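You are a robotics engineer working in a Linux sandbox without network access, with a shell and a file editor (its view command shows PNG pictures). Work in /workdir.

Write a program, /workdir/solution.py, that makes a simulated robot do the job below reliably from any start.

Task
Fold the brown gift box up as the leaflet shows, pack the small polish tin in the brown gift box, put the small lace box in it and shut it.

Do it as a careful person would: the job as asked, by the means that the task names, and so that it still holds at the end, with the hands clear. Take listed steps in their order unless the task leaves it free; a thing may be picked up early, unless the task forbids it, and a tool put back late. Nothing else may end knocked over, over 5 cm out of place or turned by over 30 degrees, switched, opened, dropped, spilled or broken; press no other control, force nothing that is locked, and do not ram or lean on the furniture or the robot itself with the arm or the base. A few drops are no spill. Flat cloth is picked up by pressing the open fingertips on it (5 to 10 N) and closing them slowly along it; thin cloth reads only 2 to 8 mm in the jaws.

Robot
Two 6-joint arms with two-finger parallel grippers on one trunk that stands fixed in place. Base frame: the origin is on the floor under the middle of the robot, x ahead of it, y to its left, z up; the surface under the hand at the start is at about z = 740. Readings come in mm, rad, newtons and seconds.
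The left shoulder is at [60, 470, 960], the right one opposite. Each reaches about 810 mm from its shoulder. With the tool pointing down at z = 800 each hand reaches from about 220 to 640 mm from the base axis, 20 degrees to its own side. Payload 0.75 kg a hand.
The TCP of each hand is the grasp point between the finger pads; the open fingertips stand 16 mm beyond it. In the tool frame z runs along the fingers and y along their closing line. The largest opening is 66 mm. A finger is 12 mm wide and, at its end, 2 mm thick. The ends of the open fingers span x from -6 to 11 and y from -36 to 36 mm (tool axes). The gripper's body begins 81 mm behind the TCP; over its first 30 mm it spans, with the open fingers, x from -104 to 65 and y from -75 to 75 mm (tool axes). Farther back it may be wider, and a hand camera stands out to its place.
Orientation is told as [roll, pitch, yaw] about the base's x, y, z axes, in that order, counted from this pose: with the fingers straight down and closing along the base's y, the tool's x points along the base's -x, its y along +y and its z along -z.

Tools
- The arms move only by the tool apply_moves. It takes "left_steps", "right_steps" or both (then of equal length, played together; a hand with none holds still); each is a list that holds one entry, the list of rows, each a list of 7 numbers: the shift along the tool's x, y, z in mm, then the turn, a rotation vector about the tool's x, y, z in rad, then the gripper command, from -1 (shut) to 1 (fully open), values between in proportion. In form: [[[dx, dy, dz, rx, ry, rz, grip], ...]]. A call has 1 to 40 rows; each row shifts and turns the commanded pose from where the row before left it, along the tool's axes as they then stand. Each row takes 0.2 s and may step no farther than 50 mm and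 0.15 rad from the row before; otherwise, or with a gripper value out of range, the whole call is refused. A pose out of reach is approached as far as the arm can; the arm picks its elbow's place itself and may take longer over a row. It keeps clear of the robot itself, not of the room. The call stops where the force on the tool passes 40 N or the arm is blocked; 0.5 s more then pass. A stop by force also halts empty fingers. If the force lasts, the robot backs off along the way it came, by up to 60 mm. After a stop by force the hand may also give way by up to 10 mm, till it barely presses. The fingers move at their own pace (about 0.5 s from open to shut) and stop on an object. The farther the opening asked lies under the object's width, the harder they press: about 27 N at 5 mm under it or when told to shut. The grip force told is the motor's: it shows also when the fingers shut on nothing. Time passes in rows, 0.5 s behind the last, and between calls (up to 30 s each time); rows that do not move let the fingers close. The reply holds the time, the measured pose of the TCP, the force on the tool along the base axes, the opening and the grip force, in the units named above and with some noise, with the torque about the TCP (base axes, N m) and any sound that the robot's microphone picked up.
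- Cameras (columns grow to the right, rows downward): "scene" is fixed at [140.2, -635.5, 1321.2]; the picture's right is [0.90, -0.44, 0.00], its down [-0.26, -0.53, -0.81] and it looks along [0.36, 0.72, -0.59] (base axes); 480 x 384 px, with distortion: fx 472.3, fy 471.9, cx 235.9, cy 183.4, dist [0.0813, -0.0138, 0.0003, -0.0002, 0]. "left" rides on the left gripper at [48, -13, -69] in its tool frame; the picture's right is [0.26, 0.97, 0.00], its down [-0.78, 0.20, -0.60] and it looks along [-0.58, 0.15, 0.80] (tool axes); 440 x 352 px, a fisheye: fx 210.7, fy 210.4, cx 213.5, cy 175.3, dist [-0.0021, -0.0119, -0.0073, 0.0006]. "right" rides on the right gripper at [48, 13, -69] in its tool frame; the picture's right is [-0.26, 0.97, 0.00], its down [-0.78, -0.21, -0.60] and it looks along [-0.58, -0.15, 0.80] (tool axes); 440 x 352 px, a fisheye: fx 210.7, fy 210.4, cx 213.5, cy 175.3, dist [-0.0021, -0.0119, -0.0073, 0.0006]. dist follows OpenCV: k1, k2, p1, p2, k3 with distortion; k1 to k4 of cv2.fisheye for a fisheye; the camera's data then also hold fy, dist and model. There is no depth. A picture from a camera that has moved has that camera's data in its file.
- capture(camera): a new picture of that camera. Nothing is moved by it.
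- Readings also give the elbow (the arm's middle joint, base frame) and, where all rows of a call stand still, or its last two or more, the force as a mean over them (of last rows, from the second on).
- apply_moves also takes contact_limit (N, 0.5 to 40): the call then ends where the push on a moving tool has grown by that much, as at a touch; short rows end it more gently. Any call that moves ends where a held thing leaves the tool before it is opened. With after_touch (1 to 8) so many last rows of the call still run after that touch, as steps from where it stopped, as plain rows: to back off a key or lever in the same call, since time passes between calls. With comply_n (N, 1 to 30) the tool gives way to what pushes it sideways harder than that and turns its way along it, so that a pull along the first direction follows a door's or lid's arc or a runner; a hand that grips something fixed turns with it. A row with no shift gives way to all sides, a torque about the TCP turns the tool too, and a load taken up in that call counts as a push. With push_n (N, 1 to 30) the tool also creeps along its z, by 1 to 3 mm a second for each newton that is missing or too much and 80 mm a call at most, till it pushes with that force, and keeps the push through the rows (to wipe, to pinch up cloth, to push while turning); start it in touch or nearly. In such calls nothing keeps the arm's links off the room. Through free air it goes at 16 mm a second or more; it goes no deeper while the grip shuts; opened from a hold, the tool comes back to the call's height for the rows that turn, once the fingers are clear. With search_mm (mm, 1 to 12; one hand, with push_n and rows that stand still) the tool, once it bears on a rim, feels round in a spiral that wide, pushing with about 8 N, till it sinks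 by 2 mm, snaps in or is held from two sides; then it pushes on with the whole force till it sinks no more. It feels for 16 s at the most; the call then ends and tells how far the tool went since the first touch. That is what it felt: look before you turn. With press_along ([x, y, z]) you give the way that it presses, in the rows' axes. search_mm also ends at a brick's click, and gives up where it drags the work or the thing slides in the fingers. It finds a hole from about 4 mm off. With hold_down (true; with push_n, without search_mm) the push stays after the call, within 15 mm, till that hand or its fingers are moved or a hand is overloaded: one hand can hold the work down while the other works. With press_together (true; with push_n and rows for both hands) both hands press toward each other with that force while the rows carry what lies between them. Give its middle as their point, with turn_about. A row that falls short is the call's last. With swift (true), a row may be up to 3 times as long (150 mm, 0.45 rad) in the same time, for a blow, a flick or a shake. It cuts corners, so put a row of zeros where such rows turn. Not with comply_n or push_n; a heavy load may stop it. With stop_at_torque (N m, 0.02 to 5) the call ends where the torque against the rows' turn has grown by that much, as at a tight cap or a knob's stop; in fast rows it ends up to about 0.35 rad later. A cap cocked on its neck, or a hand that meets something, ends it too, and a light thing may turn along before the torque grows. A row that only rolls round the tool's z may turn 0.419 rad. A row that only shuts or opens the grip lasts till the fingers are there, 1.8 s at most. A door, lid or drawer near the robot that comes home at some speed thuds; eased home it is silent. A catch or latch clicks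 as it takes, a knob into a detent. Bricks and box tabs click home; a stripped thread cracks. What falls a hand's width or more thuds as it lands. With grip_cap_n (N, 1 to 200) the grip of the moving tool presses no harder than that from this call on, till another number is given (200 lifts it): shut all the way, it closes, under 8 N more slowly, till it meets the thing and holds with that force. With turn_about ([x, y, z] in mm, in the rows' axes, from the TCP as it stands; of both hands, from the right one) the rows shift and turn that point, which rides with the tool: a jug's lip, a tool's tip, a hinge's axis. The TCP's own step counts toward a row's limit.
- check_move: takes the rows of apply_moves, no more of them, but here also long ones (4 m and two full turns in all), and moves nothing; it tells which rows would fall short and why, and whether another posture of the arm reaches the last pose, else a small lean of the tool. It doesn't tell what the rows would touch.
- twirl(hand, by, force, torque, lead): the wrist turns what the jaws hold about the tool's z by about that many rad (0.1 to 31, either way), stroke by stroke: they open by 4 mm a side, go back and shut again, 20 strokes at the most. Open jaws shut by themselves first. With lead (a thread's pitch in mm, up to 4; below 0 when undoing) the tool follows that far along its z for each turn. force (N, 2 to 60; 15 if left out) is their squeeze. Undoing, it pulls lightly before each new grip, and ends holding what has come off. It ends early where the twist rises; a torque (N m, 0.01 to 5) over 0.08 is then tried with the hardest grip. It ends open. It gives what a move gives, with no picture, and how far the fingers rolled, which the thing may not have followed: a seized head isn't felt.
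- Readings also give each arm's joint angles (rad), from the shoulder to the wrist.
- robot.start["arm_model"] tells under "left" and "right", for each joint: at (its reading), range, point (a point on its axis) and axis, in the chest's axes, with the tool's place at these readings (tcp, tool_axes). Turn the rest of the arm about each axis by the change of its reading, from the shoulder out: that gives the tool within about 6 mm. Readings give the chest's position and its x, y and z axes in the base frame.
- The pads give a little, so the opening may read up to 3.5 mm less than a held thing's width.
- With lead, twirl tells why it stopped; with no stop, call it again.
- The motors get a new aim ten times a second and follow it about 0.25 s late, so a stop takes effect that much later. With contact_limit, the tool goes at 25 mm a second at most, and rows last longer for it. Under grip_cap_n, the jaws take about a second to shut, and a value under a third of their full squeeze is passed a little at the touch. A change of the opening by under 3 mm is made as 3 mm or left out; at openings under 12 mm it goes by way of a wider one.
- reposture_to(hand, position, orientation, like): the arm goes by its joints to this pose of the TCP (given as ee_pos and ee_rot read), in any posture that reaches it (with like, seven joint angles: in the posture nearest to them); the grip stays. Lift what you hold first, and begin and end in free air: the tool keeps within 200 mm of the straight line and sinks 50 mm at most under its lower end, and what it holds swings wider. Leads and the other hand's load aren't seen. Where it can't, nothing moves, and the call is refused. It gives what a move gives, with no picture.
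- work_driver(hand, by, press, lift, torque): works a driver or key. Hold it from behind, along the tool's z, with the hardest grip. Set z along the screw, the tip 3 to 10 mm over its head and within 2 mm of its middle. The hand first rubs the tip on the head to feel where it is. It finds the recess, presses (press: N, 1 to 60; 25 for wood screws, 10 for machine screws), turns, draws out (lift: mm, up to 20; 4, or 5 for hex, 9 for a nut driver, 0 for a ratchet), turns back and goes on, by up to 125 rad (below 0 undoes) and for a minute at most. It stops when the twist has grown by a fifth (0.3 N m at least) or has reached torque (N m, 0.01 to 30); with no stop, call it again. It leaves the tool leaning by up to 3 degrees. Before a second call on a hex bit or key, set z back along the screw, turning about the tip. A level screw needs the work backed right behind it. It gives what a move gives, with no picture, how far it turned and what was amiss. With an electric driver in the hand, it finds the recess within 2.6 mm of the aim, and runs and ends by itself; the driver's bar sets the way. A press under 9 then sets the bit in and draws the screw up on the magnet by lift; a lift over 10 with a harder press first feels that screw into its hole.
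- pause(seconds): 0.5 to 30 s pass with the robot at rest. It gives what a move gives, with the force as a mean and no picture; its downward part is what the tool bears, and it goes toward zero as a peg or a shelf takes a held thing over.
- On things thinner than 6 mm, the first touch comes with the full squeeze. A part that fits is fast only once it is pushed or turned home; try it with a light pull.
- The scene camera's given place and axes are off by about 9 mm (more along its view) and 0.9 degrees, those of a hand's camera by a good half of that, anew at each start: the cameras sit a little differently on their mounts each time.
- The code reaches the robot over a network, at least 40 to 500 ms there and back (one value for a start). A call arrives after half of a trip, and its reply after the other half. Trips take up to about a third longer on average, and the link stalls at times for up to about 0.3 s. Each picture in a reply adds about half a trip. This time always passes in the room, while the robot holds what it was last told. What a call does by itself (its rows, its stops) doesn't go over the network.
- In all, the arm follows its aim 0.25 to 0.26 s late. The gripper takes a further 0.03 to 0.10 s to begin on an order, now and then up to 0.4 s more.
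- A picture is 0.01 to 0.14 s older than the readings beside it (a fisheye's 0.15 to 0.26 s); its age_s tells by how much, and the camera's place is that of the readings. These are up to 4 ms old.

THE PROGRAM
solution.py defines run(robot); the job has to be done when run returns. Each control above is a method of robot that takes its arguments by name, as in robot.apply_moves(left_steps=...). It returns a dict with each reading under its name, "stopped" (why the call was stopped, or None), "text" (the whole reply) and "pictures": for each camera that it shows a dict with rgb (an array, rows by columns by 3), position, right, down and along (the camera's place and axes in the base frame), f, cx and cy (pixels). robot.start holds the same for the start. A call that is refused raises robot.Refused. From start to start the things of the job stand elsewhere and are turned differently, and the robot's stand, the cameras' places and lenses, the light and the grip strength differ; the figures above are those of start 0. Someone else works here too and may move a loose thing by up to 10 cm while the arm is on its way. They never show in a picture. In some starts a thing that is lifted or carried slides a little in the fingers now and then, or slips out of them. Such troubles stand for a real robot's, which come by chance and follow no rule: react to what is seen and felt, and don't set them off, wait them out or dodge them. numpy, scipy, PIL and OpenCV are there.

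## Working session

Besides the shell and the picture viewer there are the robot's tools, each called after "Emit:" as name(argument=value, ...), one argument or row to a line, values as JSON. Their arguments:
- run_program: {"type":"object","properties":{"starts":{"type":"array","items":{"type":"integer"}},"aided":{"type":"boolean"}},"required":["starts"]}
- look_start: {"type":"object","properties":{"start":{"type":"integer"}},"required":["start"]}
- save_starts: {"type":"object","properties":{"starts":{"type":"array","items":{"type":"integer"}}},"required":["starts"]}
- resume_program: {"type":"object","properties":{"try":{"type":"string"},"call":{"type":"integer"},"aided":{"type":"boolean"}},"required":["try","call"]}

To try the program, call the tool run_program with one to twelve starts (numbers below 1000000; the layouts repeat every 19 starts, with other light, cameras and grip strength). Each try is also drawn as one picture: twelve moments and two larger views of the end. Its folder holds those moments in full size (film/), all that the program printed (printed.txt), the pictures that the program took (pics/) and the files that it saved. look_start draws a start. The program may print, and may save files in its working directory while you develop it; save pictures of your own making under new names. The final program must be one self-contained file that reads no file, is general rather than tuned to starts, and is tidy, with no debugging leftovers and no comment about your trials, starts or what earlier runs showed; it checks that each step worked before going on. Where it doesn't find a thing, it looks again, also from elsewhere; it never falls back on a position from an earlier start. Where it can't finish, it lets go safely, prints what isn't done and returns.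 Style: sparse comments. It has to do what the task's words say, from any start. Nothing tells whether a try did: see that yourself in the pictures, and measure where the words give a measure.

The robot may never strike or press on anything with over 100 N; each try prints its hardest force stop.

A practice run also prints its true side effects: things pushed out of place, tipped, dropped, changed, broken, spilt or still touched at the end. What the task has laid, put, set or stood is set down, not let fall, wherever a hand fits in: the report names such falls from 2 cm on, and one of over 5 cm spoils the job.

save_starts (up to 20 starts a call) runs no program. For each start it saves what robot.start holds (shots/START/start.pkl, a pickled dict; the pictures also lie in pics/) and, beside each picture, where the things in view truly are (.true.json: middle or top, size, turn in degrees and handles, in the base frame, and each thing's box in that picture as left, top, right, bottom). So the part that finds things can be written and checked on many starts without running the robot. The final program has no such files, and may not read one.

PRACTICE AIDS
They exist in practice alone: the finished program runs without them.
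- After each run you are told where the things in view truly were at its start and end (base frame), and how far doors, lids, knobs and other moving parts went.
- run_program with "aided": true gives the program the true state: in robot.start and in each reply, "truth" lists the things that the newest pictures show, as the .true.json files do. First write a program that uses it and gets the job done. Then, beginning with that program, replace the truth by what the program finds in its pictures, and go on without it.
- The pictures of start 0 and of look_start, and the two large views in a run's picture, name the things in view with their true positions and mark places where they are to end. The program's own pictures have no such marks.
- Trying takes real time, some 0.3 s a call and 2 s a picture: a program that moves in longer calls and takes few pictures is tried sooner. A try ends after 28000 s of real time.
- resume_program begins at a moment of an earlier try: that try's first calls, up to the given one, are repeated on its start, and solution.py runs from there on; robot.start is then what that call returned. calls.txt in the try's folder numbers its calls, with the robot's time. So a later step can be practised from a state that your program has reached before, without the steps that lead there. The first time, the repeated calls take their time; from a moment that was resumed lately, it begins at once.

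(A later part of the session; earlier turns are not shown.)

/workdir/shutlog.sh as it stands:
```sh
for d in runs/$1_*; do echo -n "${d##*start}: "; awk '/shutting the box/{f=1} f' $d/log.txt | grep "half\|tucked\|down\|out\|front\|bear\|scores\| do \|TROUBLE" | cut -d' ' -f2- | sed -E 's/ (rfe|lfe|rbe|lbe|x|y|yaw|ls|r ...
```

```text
truly, parts that move: brown gift box right side turns from 90 (shut) to 0 (open) degrees: 0 at the start, 0 to 160.4 on the way, 91.4 at the end; brown gift box right back ear turns from 90 (shut) to 0 (open) degrees: 0 at the start, -77.4 to 154.1 on the way, 89.5 at the end; brown gift box right front ear turns from 90 (shut) to 0 (open) degrees: -0 at the start, -77.5 to 154.1 on the way, 89.6 at the end; brown gift box back wall turns from 90 (shut) to 0 (open) degrees: -0 at the start, -1.7 to 90.7 on the way, 87.6 at the end; brown gift box front wall turns from 90 (shut) to 0 (open) degrees: -0 at the start, -0 to 90.5 on the way, 89.4 at the end; brown gift box right lid wing turns from 90 (shut) to 0 (open) degrees: 0 at the start, 0 to 170.1 on the way, 100.4 at the end; brown gift box wall top turns from 90 (shut) to 0 (open) degrees: -0 at the start, -0 to 97.7 on the way, 87.1 at the end; brown gift box lid turns from 90 (shut) to 0 (open) degrees: -0 at the start, -0 to 95.9 on the way, 95.3 at the end
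carry: the tin is not in the jaws
shutting the box: the lid does not stay shut; once more

start 124: the program ran to its end; ended at 2732 s after 878 calls; force stops 0; side effects: none; picture: runs/072_start124/film.png
truly, at the start (base frame, mm): brown gift box middle [430.0, 29.0, 741.0], turned -166.0 degrees; small polish tin middle [361.0, 319.0, 749.0], turned -104.0 degrees; brown gift box inside top [431.0, 27.0, 743.0], turned -166.0 degrees; small lace box middle [478.0, 315.0, 749.0], turned -120.0 degrees; brown gift box right side middle [323.0, 2.0, 741.0], turned to 0.0 degrees (shut 90.0, open 0.0); shoe cream jar middle [463.0, 455.0, 766.0], turned -100.0 degrees; shoe cream jar middle [378.0, 455.0, 766.0], turned -85.0 degrees; brown gift box right front ear middle [301.0, 91.0, 741.0], turned to -0.0 degrees (shut 90.0, open 0.0); brown gift box right back ear middle [345.0, -86.0, 741.0], turned to 0.0 degrees (shut 90.0, open 0.0); shoe cream jar middle [548.0, 455.0, 766.0], turned -70.0 degrees; brown gift box front wall middle [408.0, 117.0, 741.0], turned to -0.0 degrees (shut 90.0, open 0.0); foot rest middle [403.0, 540.0, 753.0], turned 0.0 degrees; brown gift box back wall middle [453.0, -59.0, 741.0], turned to -0.0 degrees (shut 90.0, open 0.0); brown gift box wall top middle [401.0, 143.0, 741.0], turned to -0.0 degrees (shut 90.0, open 0.0); brown gift box right lid wing middle [377.0, -169.0, 741.0], turned to 0.0 degrees (shut 90.0, open 0.0); brown gift box inner wall middle [395.0, 169.0, 741.0], turned to -0.0 degrees (shut 90.0, open 0.0)
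truly, at the end (base frame, mm): brown gift box middle [418.0, 69.0, 741.0], turned 144.0 degrees; brown gift box right lid wing middle [351.0, 113.0, 778.0], turned to 95.9 degrees (shut 90.0, open 0.0); brown gift box right side middle [348.0, 119.0, 766.0], turned to 91.4 degrees (shut 90.0, open 0.0); brown gift box back wall middle [378.0, 14.0, 766.0], turned to 86.9 degrees (shut 90.0, open 0.0); brown gift box lid middle [413.0, 62.0, 796.0], turned to 87.3 degrees (shut 90.0, open 0.0); brown gift box wall top middle [455.0, 120.0, 790.0], turned to 84.8 degrees (shut 90.0, open 0.0); brown gift box lid flap middle [450.0, 113.0, 782.0], turned to 90.9 degrees (shut 90.0, open 0.0); brown gift box inner wall middle [453.0, 117.0, 766.0], turned to 94.3 degrees (shut 90.0, open 0.0); brown gift box front wall middle [457.0, 123.0, 766.0], turned to 89.4 degrees (shut 90.0, open 0.0); brown gift box left side middle [488.0, 18.0, 766.0], turned to 91.1 degrees (shut 90.0, open 0.0); shoe cream jar middle [463.0, 455.0, 766.0], turned -100.0 degrees; shoe cream jar middle [548.0, 455.0, 766.0], turned -70.0 degrees
truly, parts that move: brown gift box right side turns from 90 (shut) to 0 (open) degrees: 0 at the start, 0 to 159.3 on the way, 91.4 at the end; brown gift box right front ear turns from 90 (shut) to 0 (open) degrees: -0 at the start, -73.8 to 155 on the way, 89.6 at the end; brown gift box right back ear turns from 90 (shut) to 0 (open) degrees: 0 at the start, -73.8 to 155.4 on the way, 89.5 at the end; brown gift box front wall turns from 90 (shut) to 0 (open) degrees: -0 at the start, -0 to 90.6 on the way, 89.4 at the end; brown gift box back wall turns from 90 (shut) to 0 (open) degrees: -0 at the start, -1.8 to 90.6 on the way, 86.9 at the end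; brown gift box wall top turns from 90 (shut) to 0 (open) degrees: -0 at the start, -0 to 97.7 on the way, 84.8 at the end; brown gift box right lid wing turns from 90 (shut) to 0 (open) degrees: 0 at the start, 0 to 167.5 on the way, 95.9 at the end; brown gift box inner wall turns from 90 (shut) to 0 (open) degrees: -0 at the start, -0 to 111.4 on the way, 94.3 at the end
shutting the box: the lid does not stay shut; once more

start 125: the program ran to its end; ended at 1734 s after 511 calls; force stops 0; side effects: none; picture: runs/072_start125/film.png
truly, at the start (base frame, mm): brown gift box middle [445.0, 28.0, 741.0], turned 153.0 degrees; small polish tin middle [405.0, 280.0, 749.0], turned -75.0 degrees; brown gift box inside top [444.0, 26.0, 743.0], turned 153.0 degrees; small lace box middle [537.0, 282.0, 749.0], turned -76.0 degrees; shoe cream jar middle [428.0, 405.0, 766.0], turned -85.0 degrees; brown gift box back wall middle [403.0, -53.0, 741.0], turned to -0.0 degrees (shut 90.0, open 0.0); brown gift box right back ear middle [305.0, -2.0, 741.0], turned to 0.0 degrees (shut 90.0, open 0.0); shoe cream jar middle [513.0, 405.0, 766.0], turned -100.0 degrees; brown gift box lid middle [364.0, -129.0, 741.0], turned to -0.0 degrees (shut 90.0, open 0.0); brown gift box right lid wing middle [274.0, -86.0, 741.0], turned to 0.0 degrees (shut 90.0, open 0.0); brown gift box right side middle [346.0, 79.0, 741.0], turned to -0.0 degrees (shut 90.0, open 0.0); foot rest middle [453.0, 490.0, 753.0], turned 0.0 degrees; brown gift box lid flap middle [327.0, -201.0, 741.0], turned to 0.0 degrees (shut 90.0, open 0.0); brown gift box left back ear middle [501.0, -103.0, 741.0], turned to 0.0 degrees (shut 90.0, open 0.0); brown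 gift box left lid wing middle [451.0, -177.0, 741.0], turned to 0.0 degrees (shut 90.0, open 0.0); brown gift box right front ear middle [389.0, 161.0, 741.0], turned to -0.0 degrees (shut 90.0, open 0.0)
truly, at the end (base frame, mm): brown gift box right lid wing middle [371.0, 136.0, 772.0], turned to 102.7 degrees (shut 90.0, open 0.0); brown gift box right side middle [366.0, 144.0, 766.0], turned to 89.8 degrees (shut 90.0, open 0.0); brown gift box back wall middle [407.0, 42.0, 766.0], turned to 87.4 degrees (shut 90.0, open 0.0); brown gift box lid middle [437.0, 95.0, 789.0], turned to 92.7 degrees (shut 90.0, open 0.0); brown gift box wall top middle [472.0, 156.0, 789.0], turned to 91.2 degrees (shut 90.0, open 0.0); brown gift box lid flap middle [468.0, 149.0, 770.0], turned to 86.9 degrees (shut 90.0, open 0.0); brown gift box inner wall middle [470.0, 153.0, 766.0], turned to 88.0 degrees (shut 90.0, open 0.0); brown gift box front wall middle [474.0, 159.0, 766.0], turned to 89.4 degrees (shut 90.0, open 0.0); brown gift box left side middle [516.0, 58.0, 766.0], turned to 90.2 degrees (shut 90.0, open 0.0); shoe cream jar middle [428.0, 405.0, 766.0], turned -85.0 degrees; shoe cream jar middle [513.0, 405.0, 766.0], turned -100.0 degrees; foot rest middle [453.0, 490.0, 753.0], turned 0.0 degrees; shoe cream jar middle [598.0, 405.0, 766.0], turned -70.0 degrees
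truly, parts that move: brown gift box back wall turns from 90 (shut) to 0 (open) degrees: -0 at the start, -1.8 to 90.6 on the way, 87.4 at the end; brown gift box right back ear turns from 90 (shut) to 0 (open) degrees: 0 at the start, -72.3 to 155.8 on the way, 89.4 at the end; brown gift box lid turns from 90 (shut) to 0 (open) degrees: -0 at the start, -0 to 95.4 on the way, 92.7 at the end; brown gift box right lid wing turns from 90 (shut) to 0 (open) degrees: 0 at the start, 0 to 172 on the way, 102.7 at the end; brown gift box right side turns from 90 (shut) to 0 (open) degrees: -0 at the start, -0 to 158.9 on the way, 89.8 at the end; brown gift box lid flap turns from 90 (shut) to 0 (open) degrees: 0 at the start, 0 to 140.3 on the way, 86.9 at the end; brown gift box left back ear turns from 90 (shut) to 0 (open) degrees: 0 at the start, -42.1 to 154 on the way, 89.4 at the end; brown gift box left lid wing turns from 90 (shut) to 0 (open) degrees: 0 at the start, 0 to 172 on the way, 102.8 at the end
carry: stopped in row 9 (left hand): the held thing left the tool; the commanded pose is now the measured one

start 126: the program ran to its end; ended at 1549 s after 473 calls; force stops 0; side effects: none; picture: runs/072_start126/film.png
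truly, at the start (base frame, mm): brown gift box middle [385.0, 47.0, 741.0], turned -164.0 degrees; small polish tin middle [379.0, 316.0, 749.0], turned -85.0 degrees; brown gift box inside top [386.0, 45.0, 743.0], turned -164.0 degrees; small lace box middle [499.0, 287.0, 749.0], turned -61.0 degrees; brown gift box right side middle [279.0, 16.0, 741.0], turned to 0.0 degrees (shut 90.0, open 0.0); brown gift box right back ear middle [304.0, -71.0, 741.0], turned to 0.0 degrees (shut 90.0, open 0.0); brown gift box right front ear middle [253.0, 105.0, 741.0], turned to -0.0 degrees (shut 90.0, open 0.0); brown gift box back wall middle [410.0, -40.0, 741.0], turned to -0.0 degrees (shut 90.0, open 0.0); brown gift box front wall middle [360.0, 134.0, 741.0], turned to -0.0 degrees (shut 90.0, open 0.0); brown gift box wall top middle [352.0, 160.0, 741.0], turned to -0.0 degrees (shut 90.0, open 0.0); brown gift box right lid wing middle [339.0, -153.0, 741.0], turned to 0.0 degrees (shut 90.0, open 0.0); brown gift box inner wall middle [345.0, 186.0, 741.0], turned to 0.0 degrees (shut 90.0, open 0.0); shoe cream jar middle [378.0, 455.0, 766.0], turned -85.0 degrees; brown gift box lid middle [434.0, -123.0, 741.0], turned to -0.0 degrees (shut 90.0, open 0.0); brown gift box left side middle [491.0, 78.0, 741.0], turned to 0.0 degrees (shut 90.0, open 0.0); shoe cream jar middle [463.0, 455.0, 766.0], turned -100.0 degrees
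truly, at the end (base frame, mm): brown gift box middle [447.0, 97.0, 741.0], turned 150.0 degrees; brown gift box right lid wing middle [376.0, 134.0, 771.0], turned to 96.4 degrees (shut 90.0, open 0.0); brown gift box right side middle [373.0, 141.0, 766.0], turned to 91.1 degrees (shut 90.0, open 0.0); brown gift box back wall middle [413.0, 39.0, 766.0], turned to 87.5 degrees (shut 90.0, open 0.0); brown gift box lid middle [444.0, 91.0, 789.0], turned to 92.8 degrees (shut 90.0, open 0.0); brown gift box wall top middle [479.0, 152.0, 790.0], turned to 87.0 degrees (shut 90.0, open 0.0); brown gift box inner wall middle [477.0, 149.0, 766.0], turned to 92.1 degrees (shut 90.0, open 0.0); brown gift box front wall middle [481.0, 155.0, 766.0], turned to 89.4 degrees (shut 90.0, open 0.0); brown gift box left side middle [522.0, 54.0, 766.0], turned to 89.2 degrees (shut 90.0, open 0.0); shoe cream jar middle [378.0, 455.0, 766.0], turned -85.0 degrees; shoe cream jar middle [463.0, 455.0, 766.0], turned -100.0 degrees; shoe cream jar middle [548.0, 455.0, 766.0], turned -70.0 degrees; foot rest middle [403.0, 540.0, 753.0], turned 0.0 degrees; leaflet middle [727.0, 98.0, 873.0], turned -89.0 degrees
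truly, parts that move: brown gift box right side turns from 90 (shut) to 0 (open) degrees: 0 at the start, 0 to 159.5 on the way, 91.1 at the end; brown gift box right back ear turns from 90 (shut) to 0 (open) degrees: 0 at the start, -74.5 to 154 on the way, 89.5 at the end; brown gift box right front ear turns from 90 (shut) to 0 (open) degrees: -0 at the start, -74.6 to 155.2 on the way, 89.6 at the end; brown gift box back wall turns from 90 (shut) to 0 (open) degrees: -0 at the start, -1.8 to 90.6 on the way, 87.5 at the end; brown gift box front wall turns from 90 (shut) to 0 (open) degrees: -0 at the start, -0 to 90.5 on the way, 89.4 at the end; brown gift box wall top turns from 90 (shut) to 0 (open) degrees: -0 at the start, -0 to 97.8 on the way, 87 at the end; brown gift box right lid wing turns from 90 (shut) to 0 (open) degrees: 0 at the start, 0 to 161.7 on the way, 96.4 at the end; brown gift box inner wall turns from 90 (shut) to 0 (open) degrees: 0 at the start, 0 to 111.5 on the way, 92.1 at the end

start 127: the program ran to its end; ended at 1488 s after 466 calls; force stops 0; side effects: none; picture: runs/072_start127/film.png
truly, at the start (base frame, mm): brown gift box middle [486.0, 26.0, 741.0], turned -179.0 degrees; small polish tin middle [333.0, 327.0, 749.0], turned -91.0 degrees; brown gift box inside top [486.0, 25.0, 743.0], turned -179.0 degrees; small lace box middle [501.0, 317.0, 749.0], turned -102.0 degrees; shoe cream jar middle [378.0, 455.0, 766.0], turned -85.0 degrees; brown gift box right side middle [376.0, 25.0, 741.0], turned to 0.0 degrees (shut 90.0, open 0.0); brown gift box right back ear middle [377.0, -65.0, 741.0], turned to 0.0 degrees (shut 90.0, open 0.0); shoe cream jar middle [463.0, 455.0,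 766.0], turned -100.0 degrees; brown gift box right front ear middle [375.0, 118.0, 741.0], turned to -0.0 degrees (shut 90.0, open 0.0); brown gift box right lid wing middle [388.0, -154.0, 741.0], turned to 0.0 degrees (shut 90.0, open 0.0); shoe cream jar middle [548.0, 455.0, 766.0], turned -70.0 degrees; brown gift box back wall middle [487.0, -64.0, 741.0], turned to -0.0 degrees (shut 90.0, open 0.0); foot rest middle [403.0, 540.0, 753.0], turned 0.0 degrees; brown gift box inner wall middle [485.0, 171.0, 741.0], turned to -0.0 degrees (shut 90.0, open 0.0); brown gift box wall top middle [485.0, 145.0, 741.0], turned to -0.0 degrees (shut 90.0, open 0.0); brown gift box front wall middle [485.0, 117.0, 741.0], turned to -0.0 degrees (shut 90.0, open 0.0)
truly, at the end (base frame, mm): brown gift box right side middle [343.0, 108.0, 766.0], turned to 90.6 degrees (shut 90.0, open 0.0); brown gift box right lid wing middle [347.0, 100.0, 769.0], turned to 101.0 degrees (shut 90.0, open 0.0); brown gift box back wall middle [377.0, 4.0, 766.0], turned to 87.6 degrees (shut 90.0, open 0.0); brown gift box lid middle [411.0, 54.0, 787.0], turned to 95.0 degrees (shut 90.0, open 0.0); brown gift box wall top middle [450.0, 112.0, 790.0], turned to 87.7 degrees (shut 90.0, open 0.0); brown gift box inner wall middle [448.0, 109.0, 766.0], turned to 91.5 degrees (shut 90.0, open 0.0); brown gift box front wall middle [452.0, 115.0, 766.0], turned to 89.4 degrees (shut 90.0, open 0.0); brown gift box left lid wing middle [477.0, 12.0, 769.0], turned to 102.5 degrees (shut 90.0, open 0.0); brown gift box left side middle [486.0, 11.0, 766.0], turned to 90.5 degrees (shut 90.0, open 0.0); shoe cream jar middle [378.0, 455.0, 766.0], turned -85.0 degrees; shoe cream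 jar middle [463.0, 455.0, 766.0], turned -100.0 degrees; shoe cream jar middle [548.0, 455.0, 766.0], turned -70.0 degrees
truly, parts that move: brown gift box right side turns from 90 (shut) to 0 (open) degrees: 0 at the start, 0 to 157.9 on the way, 90.6 at the end; brown gift box right back ear turns from 90 (shut) to 0 (open) degrees: 0 at the start, -69.4 to 155.6 on the way, 89.5 at the end; brown gift box right front ear turns from 90 (shut) to 0 (open) degrees: -0 at the start, -69.4 to 156.7 on the way, 89.6 at the end; brown gift box right lid wing turns from 90 (shut) to 0 (open) degrees: 0 at the start, 0 to 169.2 on the way, 101 at the end; brown gift box back wall turns from 90 (shut) to 0 (open) degrees: -0 at the start, -1.8 to 90.6 on the way, 87.6 at the end; brown gift box inner wall turns from 90 (shut) to 0 (open) degrees: -0 at the start, -0 to 111.2 on the way, 91.5 at the end; brown gift box wall top turns from 90 (shut) to 0 (open) degrees: -0 at the start, -0 to 97.7 on the way, 87.7 at the end; brown gift box front wall turns from 90 (shut) to 0 (open) degrees: -0 at the start, -0.7 to 90.6 on the way, 89.4 at the end

start 128: the program ran to its end; ended at 1582 s after 496 calls; force stops 0; side effects: none; picture: runs/072_start128/film.png
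truly, at the start (base frame, mm): brown gift box middle [400.0, 22.0, 741.0], turned 156.0 degrees; small polish tin middle [379.0, 288.0, 749.0], turned -45.0 degrees; brown gift box inside top [400.0, 20.0, 743.0], turned 156.0 degrees; small lace box middle [524.0, 310.0, 749.0], turned -80.0 degrees; shoe cream jar middle [378.0, 455.0, 766.0], turned -85.0 degrees; shoe cream jar middle [463.0, 455.0, 766.0], turned -100.0 degrees; brown gift box right back ear middle [263.0, -15.0, 741.0], turned to 0.0 degrees (shut 90.0, open 0.0); shoe cream jar middle [548.0, 455.0, 766.0], turned -70.0 degrees; brown gift box right side middle [299.0, 67.0, 741.0], turned to -0.0 degrees (shut 90.0, open 0.0); brown gift box back wall middle [363.0, -61.0, 741.0], turned to -0.0 degrees (shut 90.0, open 0.0); brown gift box right lid wing middle [236.0, -101.0, 741.0], turned to 0.0 degrees (shut 90.0, open 0.0); brown gift box inner wall middle [460.0, 154.0, 741.0], turned to -0.0 degrees (shut 90.0, open 0.0); brown gift box right front ear middle [337.0, 151.0, 741.0], turned to -0.0 degrees (shut 90.0, open 0.0); brown gift box lid middle [328.0, -139.0, 741.0], turned to -0.0 degrees (shut 90.0, open 0.0); brown gift box wall top middle [449.0, 129.0, 741.0], turned to -0.0 degrees (shut 90.0, open 0.0); foot rest middle [403.0, 540.0, 753.0], turned 0.0 degrees
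truly, at the end (base frame, mm): brown gift box right lid wing middle [345.0, 98.0, 772.0], turned to 100.3 degrees (shut 90.0, open 0.0); brown gift box right side middle [342.0, 105.0, 766.0], turned to 91.0 degrees (shut 90.0, open 0.0); brown gift box lid middle [408.0, 50.0, 789.0], turned to 92.7 degrees (shut 90.0, open 0.0); brown gift box back wall middle [373.0, 0.0, 766.0], turned to 87.4 degrees (shut 90.0, open 0.0); brown gift box wall top middle [449.0, 108.0, 790.0], turned to 88.4 degrees (shut 90.0, open 0.0); brown gift box inner wall middle [447.0, 105.0, 766.0], turned to 90.7 degrees (shut 90.0, open 0.0); brown gift box front wall middle [451.0, 110.0, 766.0], turned to 89.4 degrees (shut 90.0, open 0.0); brown gift box left side middle [483.0, 6.0, 766.0], turned to 90.1 degrees (shut 90.0, open 0.0); shoe cream jar middle [378.0, 455.0, 766.0], turned -85.0 degrees; shoe cream jar middle [463.0, 455.0, 766.0], turned -100.0 degrees; shoe cream jar middle [548.0, 455.0, 766.0], turned -70.0 degrees
truly, parts that move: brown gift box right back ear turns from 90 (shut) to 0 (open) degrees: 0 at the start, -76.5 to 154.3 on the way, 89.5 at the end; brown gift box right side turns from 90 (shut) to 0 (open) degrees: -0 at the start, -0 to 160.2 on the way, 91 at the end; brown gift box back wall turns from 90 (shut) to 0 (open) degrees: -0 at the start, -1.7 to 90.6 on the way, 87.4 at the end; brown gift box right lid wing turns from 90 (shut) to 0 (open) degrees: 0 at the start, 0 to 168.1 on the way, 100.3 at the end; brown gift box inner wall turns from 90 (shut) to 0 (open) degrees: -0 at the start, -0 to 111.4 on the way, 90.7 at the end; brown gift box right front ear turns from 90 (shut) to 0 (open) degrees: -0 at the start, -76.6 to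 153.9 on the way, 89.6 at the end; brown gift box lid turns from 90 (shut) to 0 (open) degrees: -0 at the start, -0.2 to 95.4 on the way, 92.7 at the end; brown gift box wall top turns from 90 (shut) to 0 (open) degrees: -0 at the start, -0 to 97.8 on the way, 88.4 at the end

start 129: the program ran to its end; ended at 1643 s after 480 calls; force stops 0; side effects: none; picture: runs/072_start129/film.png
truly, at the start (base frame, mm): brown gift box middle [468.0, 44.0, 741.0], turned 164.0 degrees; small polish tin middle [379.0, 289.0, 749.0], turned -85.0 degrees; brown gift box inside top [468.0, 43.0, 743.0], turned 164.0 degrees; small lace box middle [497.0, 310.0, 749.0], turned -95.0 degrees; shoe cream jar middle [378.0, 455.0, 766.0], turned -85.0 degrees; shoe cream jar middle [463.0, 455.0, 766.0], turned -100.0 degrees; brown gift box right back ear middle [337.0, -11.0, 741.0], turned to 0.0 degrees (shut 90.0, open 0.0); brown gift box right lid wing middle [322.0, -99.0, 741.0], turned to 0.0 degrees (shut 90.0, open 0.0); brown gift box back wall middle [443.0, -43.0, 741.0], turned to -0.0 degrees (shut 90.0, open 0.0); brown gift box right side middle [362.0, 76.0, 741.0], turned to 0.0 degrees (shut 90.0, open 0.0); brown gift box lid middle [418.0, -125.0, 741.0], turned to -0.0 degrees (shut 90.0, open 0.0); shoe cream jar middle [548.0, 455.0, 766.0], turned -70.0 degrees; foot rest middle [403.0, 540.0, 753.0], turned 0.0 degrees; thumb nut middle [528.0, 540.0, 747.0], turned 0.0 degrees; brown gift box lid flap middle [396.0, -202.0, 741.0], turned to 0.0 degrees (shut 90.0, open 0.0); brown gift box right front ear middle [388.0, 164.0, 741.0], turned to -0.0 degrees (shut 90.0, open 0.0)
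truly, at the end (base frame, mm): brown gift box right lid wing middle [343.0, 108.0, 771.0], turned to 98.3 degrees (shut 90.0, open 0.0); brown gift box right side middle [338.0, 115.0, 766.0], turned to 89.6 degrees (shut 90.0, open 0.0); brown gift box wall top middle [442.0, 141.0, 790.0], turned to 84.6 degrees (shut 90.0, open 0.0); brown gift box lid middle [415.0, 76.0, 789.0], turned to 93.1 degrees (shut 90.0, open 0.0); brown gift box back wall middle [392.0, 20.0, 766.0], turned to 87.5 degrees (shut 90.0, open 0.0); brown gift box lid flap middle [439.0, 133.0, 769.0], turned to 86.6 degrees (shut 90.0, open 0.0); brown gift box inner wall middle [441.0, 137.0, 767.0], turned to 94.5 degrees (shut 90.0, open 0.0); brown gift box front wall middle [443.0, 144.0, 766.0], turned to 89.4 degrees (shut 90.0, open 0.0); brown gift box left side middle [498.0, 49.0, 766.0], turned to 89.3 degrees (shut 90.0, open 0.0); shoe cream jar middle [378.0, 455.0, 766.0], turned -85.0 degrees; shoe cream jar middle [463.0, 455.0, 766.0], turned -100.0 degrees; shoe cream jar middle [548.0, 455.0, 766.0], turned -70.0 degrees
truly, parts that move: brown gift box right back ear turns from 90 (shut) to 0 (open) degrees: 0 at the start, -72 to 155.7 on the way, 89.4 at the end; brown gift box right lid wing turns from 90 (shut) to 0 (open) degrees: 0 at the start, 0 to 164.7 on the way, 98.3 at the end; brown gift box back wall turns from 90 (shut) to 0 (open) degrees: -0 at the start, -1.8 to 90.6 on the way, 87.5 at the end; brown gift box right side turns from 90 (shut) to 0 (open) degrees: 0 at the start, 0 to 158.8 on the way, 89.6 at the end; brown gift box lid turns from 90 (shut) to 0 (open) degrees: -0 at the start, -0 to 93.1 on the way, 93.1 at the end; brown gift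 box lid flap turns from 90 (shut) to 0 (open) degrees: 0 at the start, -0.1 to 120.5 on the way, 86.6 at the end; brown gift box right front ear turns from 90 (shut) to 0 (open) degrees: -0 at the start, -72.1 to 156.7 on the way, 89.6 at the end; brown gift box front wall turns from 90 (shut) to 0 (open) degrees: -0 at the start, -0 to 90.4 on the way, 89.4 at the end

start 131: the program ran to its end; ended at 1552 s after 488 calls; force stops 1, the hardest at 40 N; side effects: none; picture: runs/072_start131/film.png
truly, at the start (base frame, mm): brown gift box middle [373.0, 41.0, 741.0], turned 172.0 degrees; small polish tin middle [352.0, 292.0, 749.0], turned -102.0 degrees; brown gift box inside top [372.0, 39.0, 743.0], turned 172.0 degrees; small lace box middle [564.0, 259.0, 749.0], turned -104.0 degrees; shoe cream jar middle [378.0, 455.0, 766.0], turned -85.0 degrees; brown gift box right back ear middle [251.0, -33.0, 741.0], turned to 0.0 degrees (shut 90.0, open 0.0); brown gift box back wall middle [360.0, -49.0, 741.0], turned to -0.0 degrees (shut 90.0, open 0.0); brown gift box right side middle [263.0, 56.0, 741.0], turned to -0.0 degrees (shut 90.0, open 0.0); shoe cream jar middle [463.0, 455.0, 766.0], turned -100.0 degrees; brown gift box right lid wing middle [249.0, -123.0, 741.0], turned to 0.0 degrees (shut 90.0, open 0.0); brown gift box lid middle [348.0, -134.0, 741.0], turned to -0.0 degrees (shut 90.0, open 0.0); brown gift box inner wall middle [393.0, 184.0, 741.0], turned to -0.0 degrees (shut 90.0, open 0.0); brown gift box right front ear middle [276.0, 148.0, 741.0], turned to -0.0 degrees (shut 90.0, open 0.0); brown gift box wall top middle [389.0, 158.0, 741.0], turned to -0.0 degrees (shut 90.0, open 0.0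); brown gift box front wall middle [385.0, 131.0, 741.0], turned to -0.0 degrees (shut 90.0, open 0.0); shoe cream jar middle [548.0, 455.0, 766.0], turned -70.0 degrees
truly, at the end (base frame, mm): brown gift box right side middle [341.0, 112.0, 766.0], turned to 89.8 degrees (shut 90.0, open 0.0); brown gift box right lid wing middle [344.0, 103.0, 768.0], turned to 100.5 degrees (shut 90.0, open 0.0); brown gift box back wall middle [375.0, 7.0, 766.0], turned to 87.6 degrees (shut 90.0, open 0.0); brown gift box wall top middle [448.0, 116.0, 790.0], turned to 86.8 degrees (shut 90.0, open 0.0); brown gift box lid middle [409.0, 58.0, 786.0], turned to 95.4 degrees (shut 90.0, open 0.0); brown gift box inner wall middle [446.0, 113.0, 766.0], turned to 92.3 degrees (shut 90.0, open 0.0); brown gift box front wall middle [450.0, 119.0, 766.0], turned to 89.4 degrees (shut 90.0, open 0.0); brown gift box left lid wing middle [475.0, 16.0, 769.0], turned to 101.1 degrees (shut 90.0, open 0.0); brown gift box left side middle [484.0, 16.0, 766.0], turned to 90.1 degrees (shut 90.0, open 0.0); shoe cream jar middle [378.0, 455.0, 766.0], turned -85.0 degrees; shoe cream jar middle [463.0, 455.0, 766.0], turned -100.0 degrees; shoe cream jar middle [548.0, 455.0, 766.0], turned -70.0 degrees; foot rest middle [403.0, 540.0, 753.0], turned 0.0 degrees
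truly, parts that move: brown gift box right back ear turns from 90 (shut) to 0 (open) degrees: 0 at the start, -68.3 to 156.3 on the way, 89.4 at the end; brown gift box back wall turns from 90 (shut) to 0 (open) degrees: -0 at the start, -1.7 to 90.6 on the way, 87.6 at the end; brown gift box right side turns from 90 (shut) to 0 (open) degrees: -0 at the start, -0 to 157.6 on the way, 89.8 at the end; brown gift box right lid wing turns from 90 (shut) to 0 (open) degrees: 0 at the start, 0 to 168.4 on the way, 100.5 at the end; brown gift box lid turns from 90 (shut) to 0 (open) degrees: -0 at the start, -0.1 to 95.4 on the way, 95.4 at the end; brown gift box inner wall turns from 90 (shut) to 0 (open) degrees: -0 at the start, -0 to 112.4 on the way, 92.3 at the end; brown gift box right front ear turns from 90 (shut) to 0 (open) degrees: -0 at the start, -68.3 to 155.8 on the way, 89.6 at the end; brown gift box wall top turns from 90 (shut) to 0 (open) degrees: -0 at the start, -0 to 97.8 on the way, 86.8 at the end
lift_lid: stopped in row 6 (right hand): the force on the tool passed its limit at 40 N (the readings are from after the stop); the commanded pose is now the measured one
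carry: the tin is not in the jaws

start 132: the program ran to its end; ended at 1536 s after 436 calls; force stops 0; side effects: none; picture: runs/072_start132/film.png
truly, at the start (base frame, mm): brown gift box middle [473.0, 57.0, 741.0], turned -172.0 degrees; small polish tin middle [339.0, 291.0, 749.0], turned -99.0 degrees; brown gift box inside top [473.0, 56.0, 743.0], turned -172.0 degrees; small lace box middle [448.0, 306.0, 749.0], turned -81.0 degrees; brown gift box right side middle [363.0, 43.0, 741.0], turned to 0.0 degrees (shut 90.0, open 0.0); brown gift box right back ear middle [375.0, -47.0, 741.0], turned to 0.0 degrees (shut 90.0, open 0.0); brown gift box right front ear middle [351.0, 134.0, 741.0], turned to -0.0 degrees (shut 90.0, open 0.0); shoe cream jar middle [378.0, 455.0, 766.0], turned -85.0 degrees; shoe cream jar middle [463.0, 455.0, 766.0], turned -100.0 degrees; brown gift box right lid wing middle [397.0, -134.0, 741.0], turned to 0.0 degrees (shut 90.0, open 0.0); brown gift box back wall middle [485.0, -33.0, 741.0], turned to -0.0 degrees (shut 90.0, open 0.0); foot rest middle [403.0, 540.0, 753.0], turned 0.0 degrees; brown gift box front wall middle [461.0, 147.0, 741.0], turned to -0.0 degrees (shut 90.0, open 0.0); shoe cream jar middle [548.0, 455.0, 766.0], turned -70.0 degrees; brown gift box wall top middle [457.0, 174.0, 741.0], turned to -0.0 degrees (shut 90.0, open 0.0); brown gift box lid middle [496.0, -117.0, 741.0], turned to -0.0 degrees (shut 90.0, open 0.0)
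truly, at the end (base frame, mm): brown gift box middle [395.0, 66.0, 741.0], turned 143.0 degrees; brown gift box right lid wing middle [330.0, 110.0, 773.0], turned to 102.7 degrees (shut 90.0, open 0.0); brown gift box right side middle [326.0, 118.0, 766.0], turned to 89.8 degrees (shut 90.0, open 0.0); brown gift box lid middle [391.0, 60.0, 791.0], turned to 91.6 degrees (shut 90.0, open 0.0); brown gift box wall top middle [433.0, 117.0, 790.0], turned to 86.4 degrees (shut 90.0, open 0.0); brown gift box back wall middle [355.0, 12.0, 766.0], turned to 87.3 degrees (shut 90.0, open 0.0); brown gift box inner wall middle [431.0, 114.0, 766.0], turned to 92.8 degrees (shut 90.0, open 0.0); brown gift box left side middle [465.0, 14.0, 766.0], turned to 89.4 degrees (shut 90.0, open 0.0); shoe cream jar middle [378.0, 455.0, 766.0], turned -85.0 degrees; shoe cream jar middle [463.0, 455.0, 766.0], turned -100.0 degrees; shoe cream jar middle [548.0, 455.0, 766.0], turned -70.0 degrees; foot rest middle [403.0, 540.0, 753.0], turned 0.0 degrees
truly, parts that move: brown gift box right side turns from 90 (shut) to 0 (open) degrees: 0 at the start, 0 to 159.9 on the way, 89.8 at the end; brown gift box right back ear turns from 90 (shut) to 0 (open) degrees: 0 at the start, -75.7 to 154.8 on the way, 89.4 at the end; brown gift box right front ear turns from 90 (shut) to 0 (open) degrees: -0 at the start, -75.7 to 154.6 on the way, 89.6 at the end; brown gift box right lid wing turns from 90 (shut) to 0 (open) degrees: 0 at the start, 0 to 172 on the way, 102.7 at the end; brown gift box back wall turns from 90 (shut) to 0 (open) degrees: -0 at the start, -2.1 to 90.6 on the way, 87.3 at the end; brown gift box front wall turns from 90 (shut) to 0 (open) degrees: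 -0 at the start, -0 to 90.5 on the way, 89.4 at the end; brown gift box wall top turns from 90 (shut) to 0 (open) degrees: -0 at the start, -0 to 97.4 on the way, 86.4 at the end; brown gift box lid turns from 90 (shut) to 0 (open) degrees: -0 at the start, -0 to 91.6 on the way, 91.6 at the end

start 133: the program ran to its end; ended at 1430 s after 451 calls; force stops 0; side effects: none; picture: runs/072_start133/film.png
truly, at the start (base frame, mm): brown gift box middle [395.0, 29.0, 741.0], turned 175.0 degrees; small polish tin middle [316.0, 283.0, 749.0], turned -86.0 degrees; brown gift box inside top [395.0, 28.0, 743.0], turned 175.0 degrees; small lace box middle [538.0, 285.0, 749.0], turned -131.0 degrees; brown gift box back wall middle [387.0, -61.0, 741.0], turned to -0.0 degrees (shut 90.0, open 0.0); brown gift box right back ear middle [277.0, -50.0, 741.0], turned to 0.0 degrees (shut 90.0, open 0.0); brown gift box right side middle [285.0, 40.0, 741.0], turned to 0.0 degrees (shut 90.0, open 0.0); brown gift box lid middle [379.0, -146.0, 741.0], turned to -0.0 degrees (shut 90.0, open 0.0); brown gift box right lid wing middle [279.0, -140.0, 741.0], turned to 0.0 degrees (shut 90.0, open 0.0); brown gift box left back ear middle [497.0, -70.0, 741.0], turned to 0.0 degrees (shut 90.0, open 0.0); brown gift box left side middle [505.0, 19.0, 741.0], turned to 0.0 degrees (shut 90.0, open 0.0); brown gift box front wall middle [403.0, 120.0, 741.0], turned to -0.0 degrees (shut 90.0, open 0.0); brown gift box left lid wing middle [478.0, -158.0, 741.0], turned to 0.0 degrees (shut 90.0, open 0.0); brown gift box right front ear middle [293.0, 132.0, 741.0], turned to -0.0 degrees (shut 90.0, open 0.0); brown gift box wall top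 middle [406.0, 147.0, 741.0], turned to -0.0 degrees (shut 90.0, open 0.0); shoe cream jar middle [378.0, 455.0, 766.0], turned -85.0 degrees
truly, at the end (base frame, mm): brown gift box right lid wing middle [354.0, 105.0, 773.0], turned to 99.8 degrees (shut 90.0, open 0.0); brown gift box right side middle [349.0, 111.0, 766.0], turned to 90.2 degrees (shut 90.0, open 0.0); brown gift box wall top middle [454.0, 133.0, 790.0], turned to 85.2 degrees (shut 90.0, open 0.0); brown gift box back wall middle [399.0, 14.0, 766.0], turned to 87.4 degrees (shut 90.0, open 0.0); brown gift box lid middle [424.0, 69.0, 790.0], turned to 92.0 degrees (shut 90.0, open 0.0); brown gift box lid flap middle [450.0, 126.0, 771.0], turned to 87.6 degrees (shut 90.0, open 0.0); brown gift box inner wall middle [452.0, 130.0, 766.0], turned to 93.9 degrees (shut 90.0, open 0.0); brown gift box front wall middle [455.0, 136.0, 766.0], turned to 89.4 degrees (shut 90.0, open 0.0); brown gift box left side middle [506.0, 39.0, 766.0], turned to 89.1 degrees (shut 90.0, open 0.0); shoe cream jar middle [378.0, 455.0, 766.0], turned -85.0 degrees; shoe cream jar middle [463.0, 455.0, 766.0], turned -100.0 degrees; shoe cream jar middle [548.0, 455.0, 766.0], turned -70.0 degrees; leaflet middle [719.0, -6.0, 873.0], turned -97.0 degrees; foot rest middle [403.0, 540.0, 753.0], turned 0.0 degrees
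truly, parts that move: brown gift box back wall turns from 90 (shut) to 0 (open) degrees: -0 at the start, -2.6 to 90.6 on the way, 87.4 at the end; brown gift box right back ear turns from 90 (shut) to 0 (open) degrees: 0 at the start, -71.8 to 155.2 on the way, 89.4 at the end; brown gift box right side turns from 90 (shut) to 0 (open) degrees: 0 at the start, 0 to 158.7 on the way, 90.2 at the end; brown gift box lid turns from 90 (shut) to 0 (open) degrees: -0 at the start, -0.1 to 92 on the way, 92 at the end; brown gift box right lid wing turns from 90 (shut) to 0 (open) degrees: 0 at the start, 0 to 167 on the way, 99.8 at the end; brown gift box left back ear turns from 90 (shut) to 0 (open) degrees: 0 at the start, -27.9 to 153.4 on the way, 89.4 at the end; brown gift box left side turns from 90 (shut) to 0 (open) degrees: 0 at the start, 0 to 146.6 on the way, 89.1 at the end; brown gift box front wall turns from 90 (shut) to 0 (open) degrees: -0 at the start, -0.7 to 90.5 on the way, 89.4 at the end
```

```bash
cd /workdir; bash shutlog.sh 072 1300 | cut -c1-1300
```

```text
122: 
123: do shut right 2.1 ;half -1.0 Le[-2 -1 3] bw=91 lid=59;scores 557 d(2 4 -0.5) ;tucked Le[-1 4 1] Re[-1 -4 2] lf=146;down Le[1 5 0] Re[-1 -2 4] lf=142;down Le[0 5 2] Re[0 -3 4] ;down Le[-1 5 2] Re[-1 -4 6] lid=66 lf=139;down Le[0 4 1] Re[-1 -5 7] lid=71 lf=134;bear Re[-1 -2 4] bw=86 lid=79 lf=130;out Re[1 9 -11] lid=95 lf=85;do shut right 2.0 Re[1 3 -2] ;half -5.0 Le[-3 -4 5] Re[0 -6 17] bw=91 lid=56;scores 532 d(2 -0 -0.3) lid:61/56 lf:53/80 ;tucked Le[0 7 4] Re[0 -9 17] lid=50 lf=142;down Le[0 6 4] Re[0 -8 18] ;down Le[-1 6 2] Re[0 -8 18] lid=54 lf=139;down Le[-1 7 3] Re[0 -9 19] lid=59;down Le[0 5 3] Re[0 -9 19] lid=66 lf=134;bear Le[0 5 3] Re[0 -8 19] lid=68;bear Le[0 5 3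] Re[0 -6 18] lid=70 lf=130;out Re[0 -3 17] rock=2 lid=75 lf=82;do shut right 2.0 ;half 0.0 Le[-1 1 4] bw=90 lid=60;scores 322 d(2 2 -0.6) bw:90/86 lf:54/82 bw=86 lid=65;tucked Le[1 4 4] bw=84 lf=143;down Le[0 4 4] ;down Re[1 -3 2] ;down Re[1 -3 4] lid=72 lf=138;down Re[1 -5 7] bw=90 lf=134;bear bw=86 lid=81 lf=130;out Re[2 9 -14] lid=96 lf=84;do shut right 2.0 ;half -5.0 Le[-2 -3 4] bw=85 lid=71;scores 211 d(3 1 -0.0) bw:90/85 lid:64/71 lf:62/83 ;tucked Re[1 -3 0] lf=141;down ;down Re[0 -3 3] ;down Le[-1 -2 -4] Re[1 -3 5] lid=74 lf=135;down Re[1 -4 9] bw=90 lf=132;bear Le[1 -1 -6] Re[1 -2 6] bw=87 lid=80 

124: do shut right 1.3 ;half -1.0 Le[-3 2 -2] bw=91 lid=58;scores 618 d(-1 3 1.1) ;tucked Re[3 -2 2] lid=60 lf=136;down Re[2 -1 3] lid=63 lf=133;down Le[2 4 -2] Re[3 -1 2] lid=66;down Le[2 4 -1] Re[3 -1 3] lid=71;down Le[3 2 -1] Re[3 -2 3] lid=76 lf=125;out Re[4 1 -1] bw=87 lid=84 lf=92;do shut right 1.3 ;half -5.0 Le[-5 -1 -3] Re[1 -4 17] bw=91 lid=51;scores 1079 d(-2 2 0.2) lf:62/76 ;tucked Le[-1 4 0] Re[1 -8 17] lf=146;down Le[2 6 0] Re[1 -7 18] lf=137;down Le[1 6 0] Re[1 -8 18] lid=54;down Le[2 6 -2] Re[1 -8 18] lid=59 lf=132;down Le[3 6 -1] Re[1 -9 18] lid=65;bear Le[3 6 -1] Re[1 -6 18] bw=87 lid=69 lf=126;bear Le[4 6 -1] Re[1 -5 18] ;out Re[1 -1 16] z=-4 rock=4 lid=76 lf=81;do shut right 1.2 Re[3 2 -1] ;half -2.0 Le[-6 1 -1] bw=88 lid=62;scores 453 d(-1 4 0.3) lf:62/81 ;tucked Re[2 -4 3] bw=83 lid=66 lf=141;down Le[-1 4 0] Re[2 -3 4] ;down Le[0 4 -1] Re[2 -3 4] lid=70;down Le[0 4 -2] Re[2 -4 5] lf=138;down Le[1 4 -3] Re[2 -5 7] lid=74 lf=134;bear Le[1 3 -4] Re[2 -2 5] bw=86 lid=79 lf=131;bear Le[1 1 -6] lid=82 lf=127;out Le[-3 1 2] Re[5 7 -13] lid=96 lf=89;do shut right 1.2 ;half -4.0 Le[-6 -2 -1] bw=84 lid=68;scores 444 d(-5 3 0.2) bw:90/84 lid:62/69 lf:62/82 ;tucked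 Le[-2 3 2] Re[1 -3 2] lf=143;down Re[2 -2 4] lf=140;down Le[1 4 -2] Re[1 -2 5] ;down Le[2 3 -2] Re[1 -3 6] 

125: do shut right 2.5 ;half 0.0 Le[-2 -1 8] bw=91 lid=59;scores 642 d(-2 1 0.5) ;tucked Re[1 -4 0] bw=87 lid=64 lf=107;down bw=84 lid=70 lf=104;down Le[0 3 2] lid=73 lf=100;down Le[0 3 1] lid=76 lf=92;down Le[0 5 1] Re[1 -4 7] bw=90 lid=71 lf=97;bear Le[0 5 1] Re[1 -4 6] ;bear Le[0 5 1] Re[1 -3 6] ;out Re[1 -1 6] bw=87 lid=75 lf=92;do shut right 2.2 ;half -1.0 Le[-2 1 4] bw=86 lid=66;scores 623 d(-2 5 0.5) bw:90/86 lid:60/66 ;tucked lf=137;down Re[0 -3 3] lf=140;down Re[0 -3 3] lid=70;down Re[-1 -4 5] bw=87 lf=137;down Le[2 4 0] Re[-1 -4 8] bw=90 lf=132;bear Re[0 -2 4] bw=86 lid=80 lf=128;out Re[1 7 -11] lid=95 lf=84;do latch left 1.3 ;front Re[2 3 3] ;

126: do shut right 2.2 Re[-1 4 -4] ;half -2.0 Le[1 -2 3] Re[3 1 2] bw=91 lid=57;scores 1035 d(1 3 0.5) ;tucked bw=87 lid=64 lf=102;down lid=67;down lid=74 lf=94;down Re[2 0 3] bw=88 lf=91;down Re[2 -4 9] bw=90 lid=70 lf=93;bear Re[2 -4 9] ;bear Re[2 -3 9] ;out Re[1 1 9] bw=86 lid=76 lf=86;do shut right 2.2 Re[0 4 -5] ;half -3.0 Le[-3 0 5] Re[1 0 4] bw=84 lid=67;scores 390 d(3 5 0.7) bw:90/84 lid:60/67 lf:62/56 ;tucked Le[3 -2 -1] Re[2 -3 3] lf=126;down Le[3 0 -2] Re[2 -2 4] ;down Re[2 -2 5] lid=71;down Re[2 -2 5] lid=75;down lid=84 lf=92;out Le[-5 -2 5] lid=87;do latch left 1.1 Le[3 -2 -2] Re[4 2 -3] ;front Re[4 3 -1] ;

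127: do shut right 2.3 Le[-2 2 3] ;half -4.0 Le[-4 0 6] Re[2 0 5] bw=90 lid=58;scores 650 d(2 1 -0.6) ;tucked Re[2 -2 4] bw=88 lid=63 lf=131;down Re[2 -2 6] ;down Re[2 -2 6] lid=66;down Re[3 -2 6] lid=71;down Re[2 -1 6] lid=78 lf=120;bear Le[2 5 -2] Re[3 2 -1] bw=87 lid=88 lf=90;out Re[4 8 -7] lid=94 lf=85;do latch left 0.3 ;front Re[-1 2 4] ;

128: do shut right 2.6 ;half 1.0 bw=91 lid=58;scores 687 d(6 5 -0.4) ;tucked bw=87 lid=64 lf=136;down Le[3 5 -2] ;down Le[0 4 0] lid=66;down Le[0 4 -2] lid=72 lf=134;down lid=79 lf=122;out Re[-2 3 -4] lid=85 lf=92;do shut right 2.3 Re[-1 2 -3] ;half -1.0 bw=84 lid=69;scores 217 d(8 7 0.1) bw:90/84 lid:62/69 lf:62/78 ;tucked Le[2 3 -2] lf=138;down Le[-1 3 0] ;down ;down Re[-3 -1 3] bw=87 lf=136;down Re[-2 -2 6] bw=90 lf=132;bear Re[-3 0 3] bw=86 lid=80 lf=129;out Re[-2 10 -12] lid=95 lf=84;do latch left 0.8 Re[-3 3 -3] ;front Re[-3 4 -2] ;

129: do shut right 1.4 Le[1 0 5] ;half -0.0 Le[1 -1 7] Re[-4 1 1] bw=91 lid=52;scores 585 d(3 -3 -1.5) ;tucked Re[-3 -1 2] bw=83 lid=64 lf=117;down Le[1 4 1] Re[-3 0 2] lf=120;down Le[2 4 0] Re[-3 -1 2] lid=68;down Le[2 4 0] lid=74 lf=115;down Le[4 4 0] Re[-4 1 -1] lid=81 lf=94;out Re[-3 2 -2] ;do latch right 1.5 Le[-1 3 6] Re[-2 4 1] ;front Le[1 2 6] ;bear Le[1 2 6] lid=93 lf=87;

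130: 
131: do shut right 2.2 ;half 0.0 Le[-2 -3 4] bw=91 lid=56;scores 544 d(3 -3 -0.0) ;tucked Le[1 -1 -3] bw=84 lid=67 lf=127;down Le[3 4 -3] lf=130;down Le[-2 3 1] lid=70;down Le[-2 3 1] lid=74 lf=127;down lid=80 lf=116;out Le[-2 1 4] lid=83 lf=92;do latch right 1.4 ;front ;bear Re[1 2 -5] lid=95 lf=84;

132: do shut right 2.6 Le[4 -1 -4] Re[-2 3 -3] ;half -0.0 Le[0 2 5] bw=91 lid=56;scores 493 d(12 -4 -1.0) ;tucked Re[2 -3 3] bw=88 lid=58 lf=133;down Le[-5 2 5] bw=84 lid=66 lf=123;down Le[-6 1 5] lid=69;down Le[-6 0 4] lid=75 lf=114;down Le[-5 2 5] lid=82 lf=93;out Le[-5 -2 5] ;do latch right 1.2 Le[3 -3 -4] Re[-1 5 -2] ;front Le[5 -3 -4] ;

133: do shut right 1.8 Le[5 -1 -3] ;half 2.0 Le[4 -2 2] bw=91 lid=57;scores 907 d(2 -1 -1.6) ;tucked Le[8 3 -11] Re[3 -3 -1] lid=60 lf=138;down Le[9 3 -10] Re[4 -2 1] lf=131;down Le[8 2 -10] Re[4 -1 0] lid=66 lf=128;down Le[9 3 -11] Re[4 -1 0] lid=72 lf=124;down Le[12 3 -10] Re[4 -1 0] lid=78 lf=118;out Le[-5 0 10] Re[5 1 -3] bw=86 lid=84 lf=92;do latch left 1.4 Le[6 -1 0] Re[2 2 3] ;front Le[3 0 -2] Re[2 3 6] ;
```

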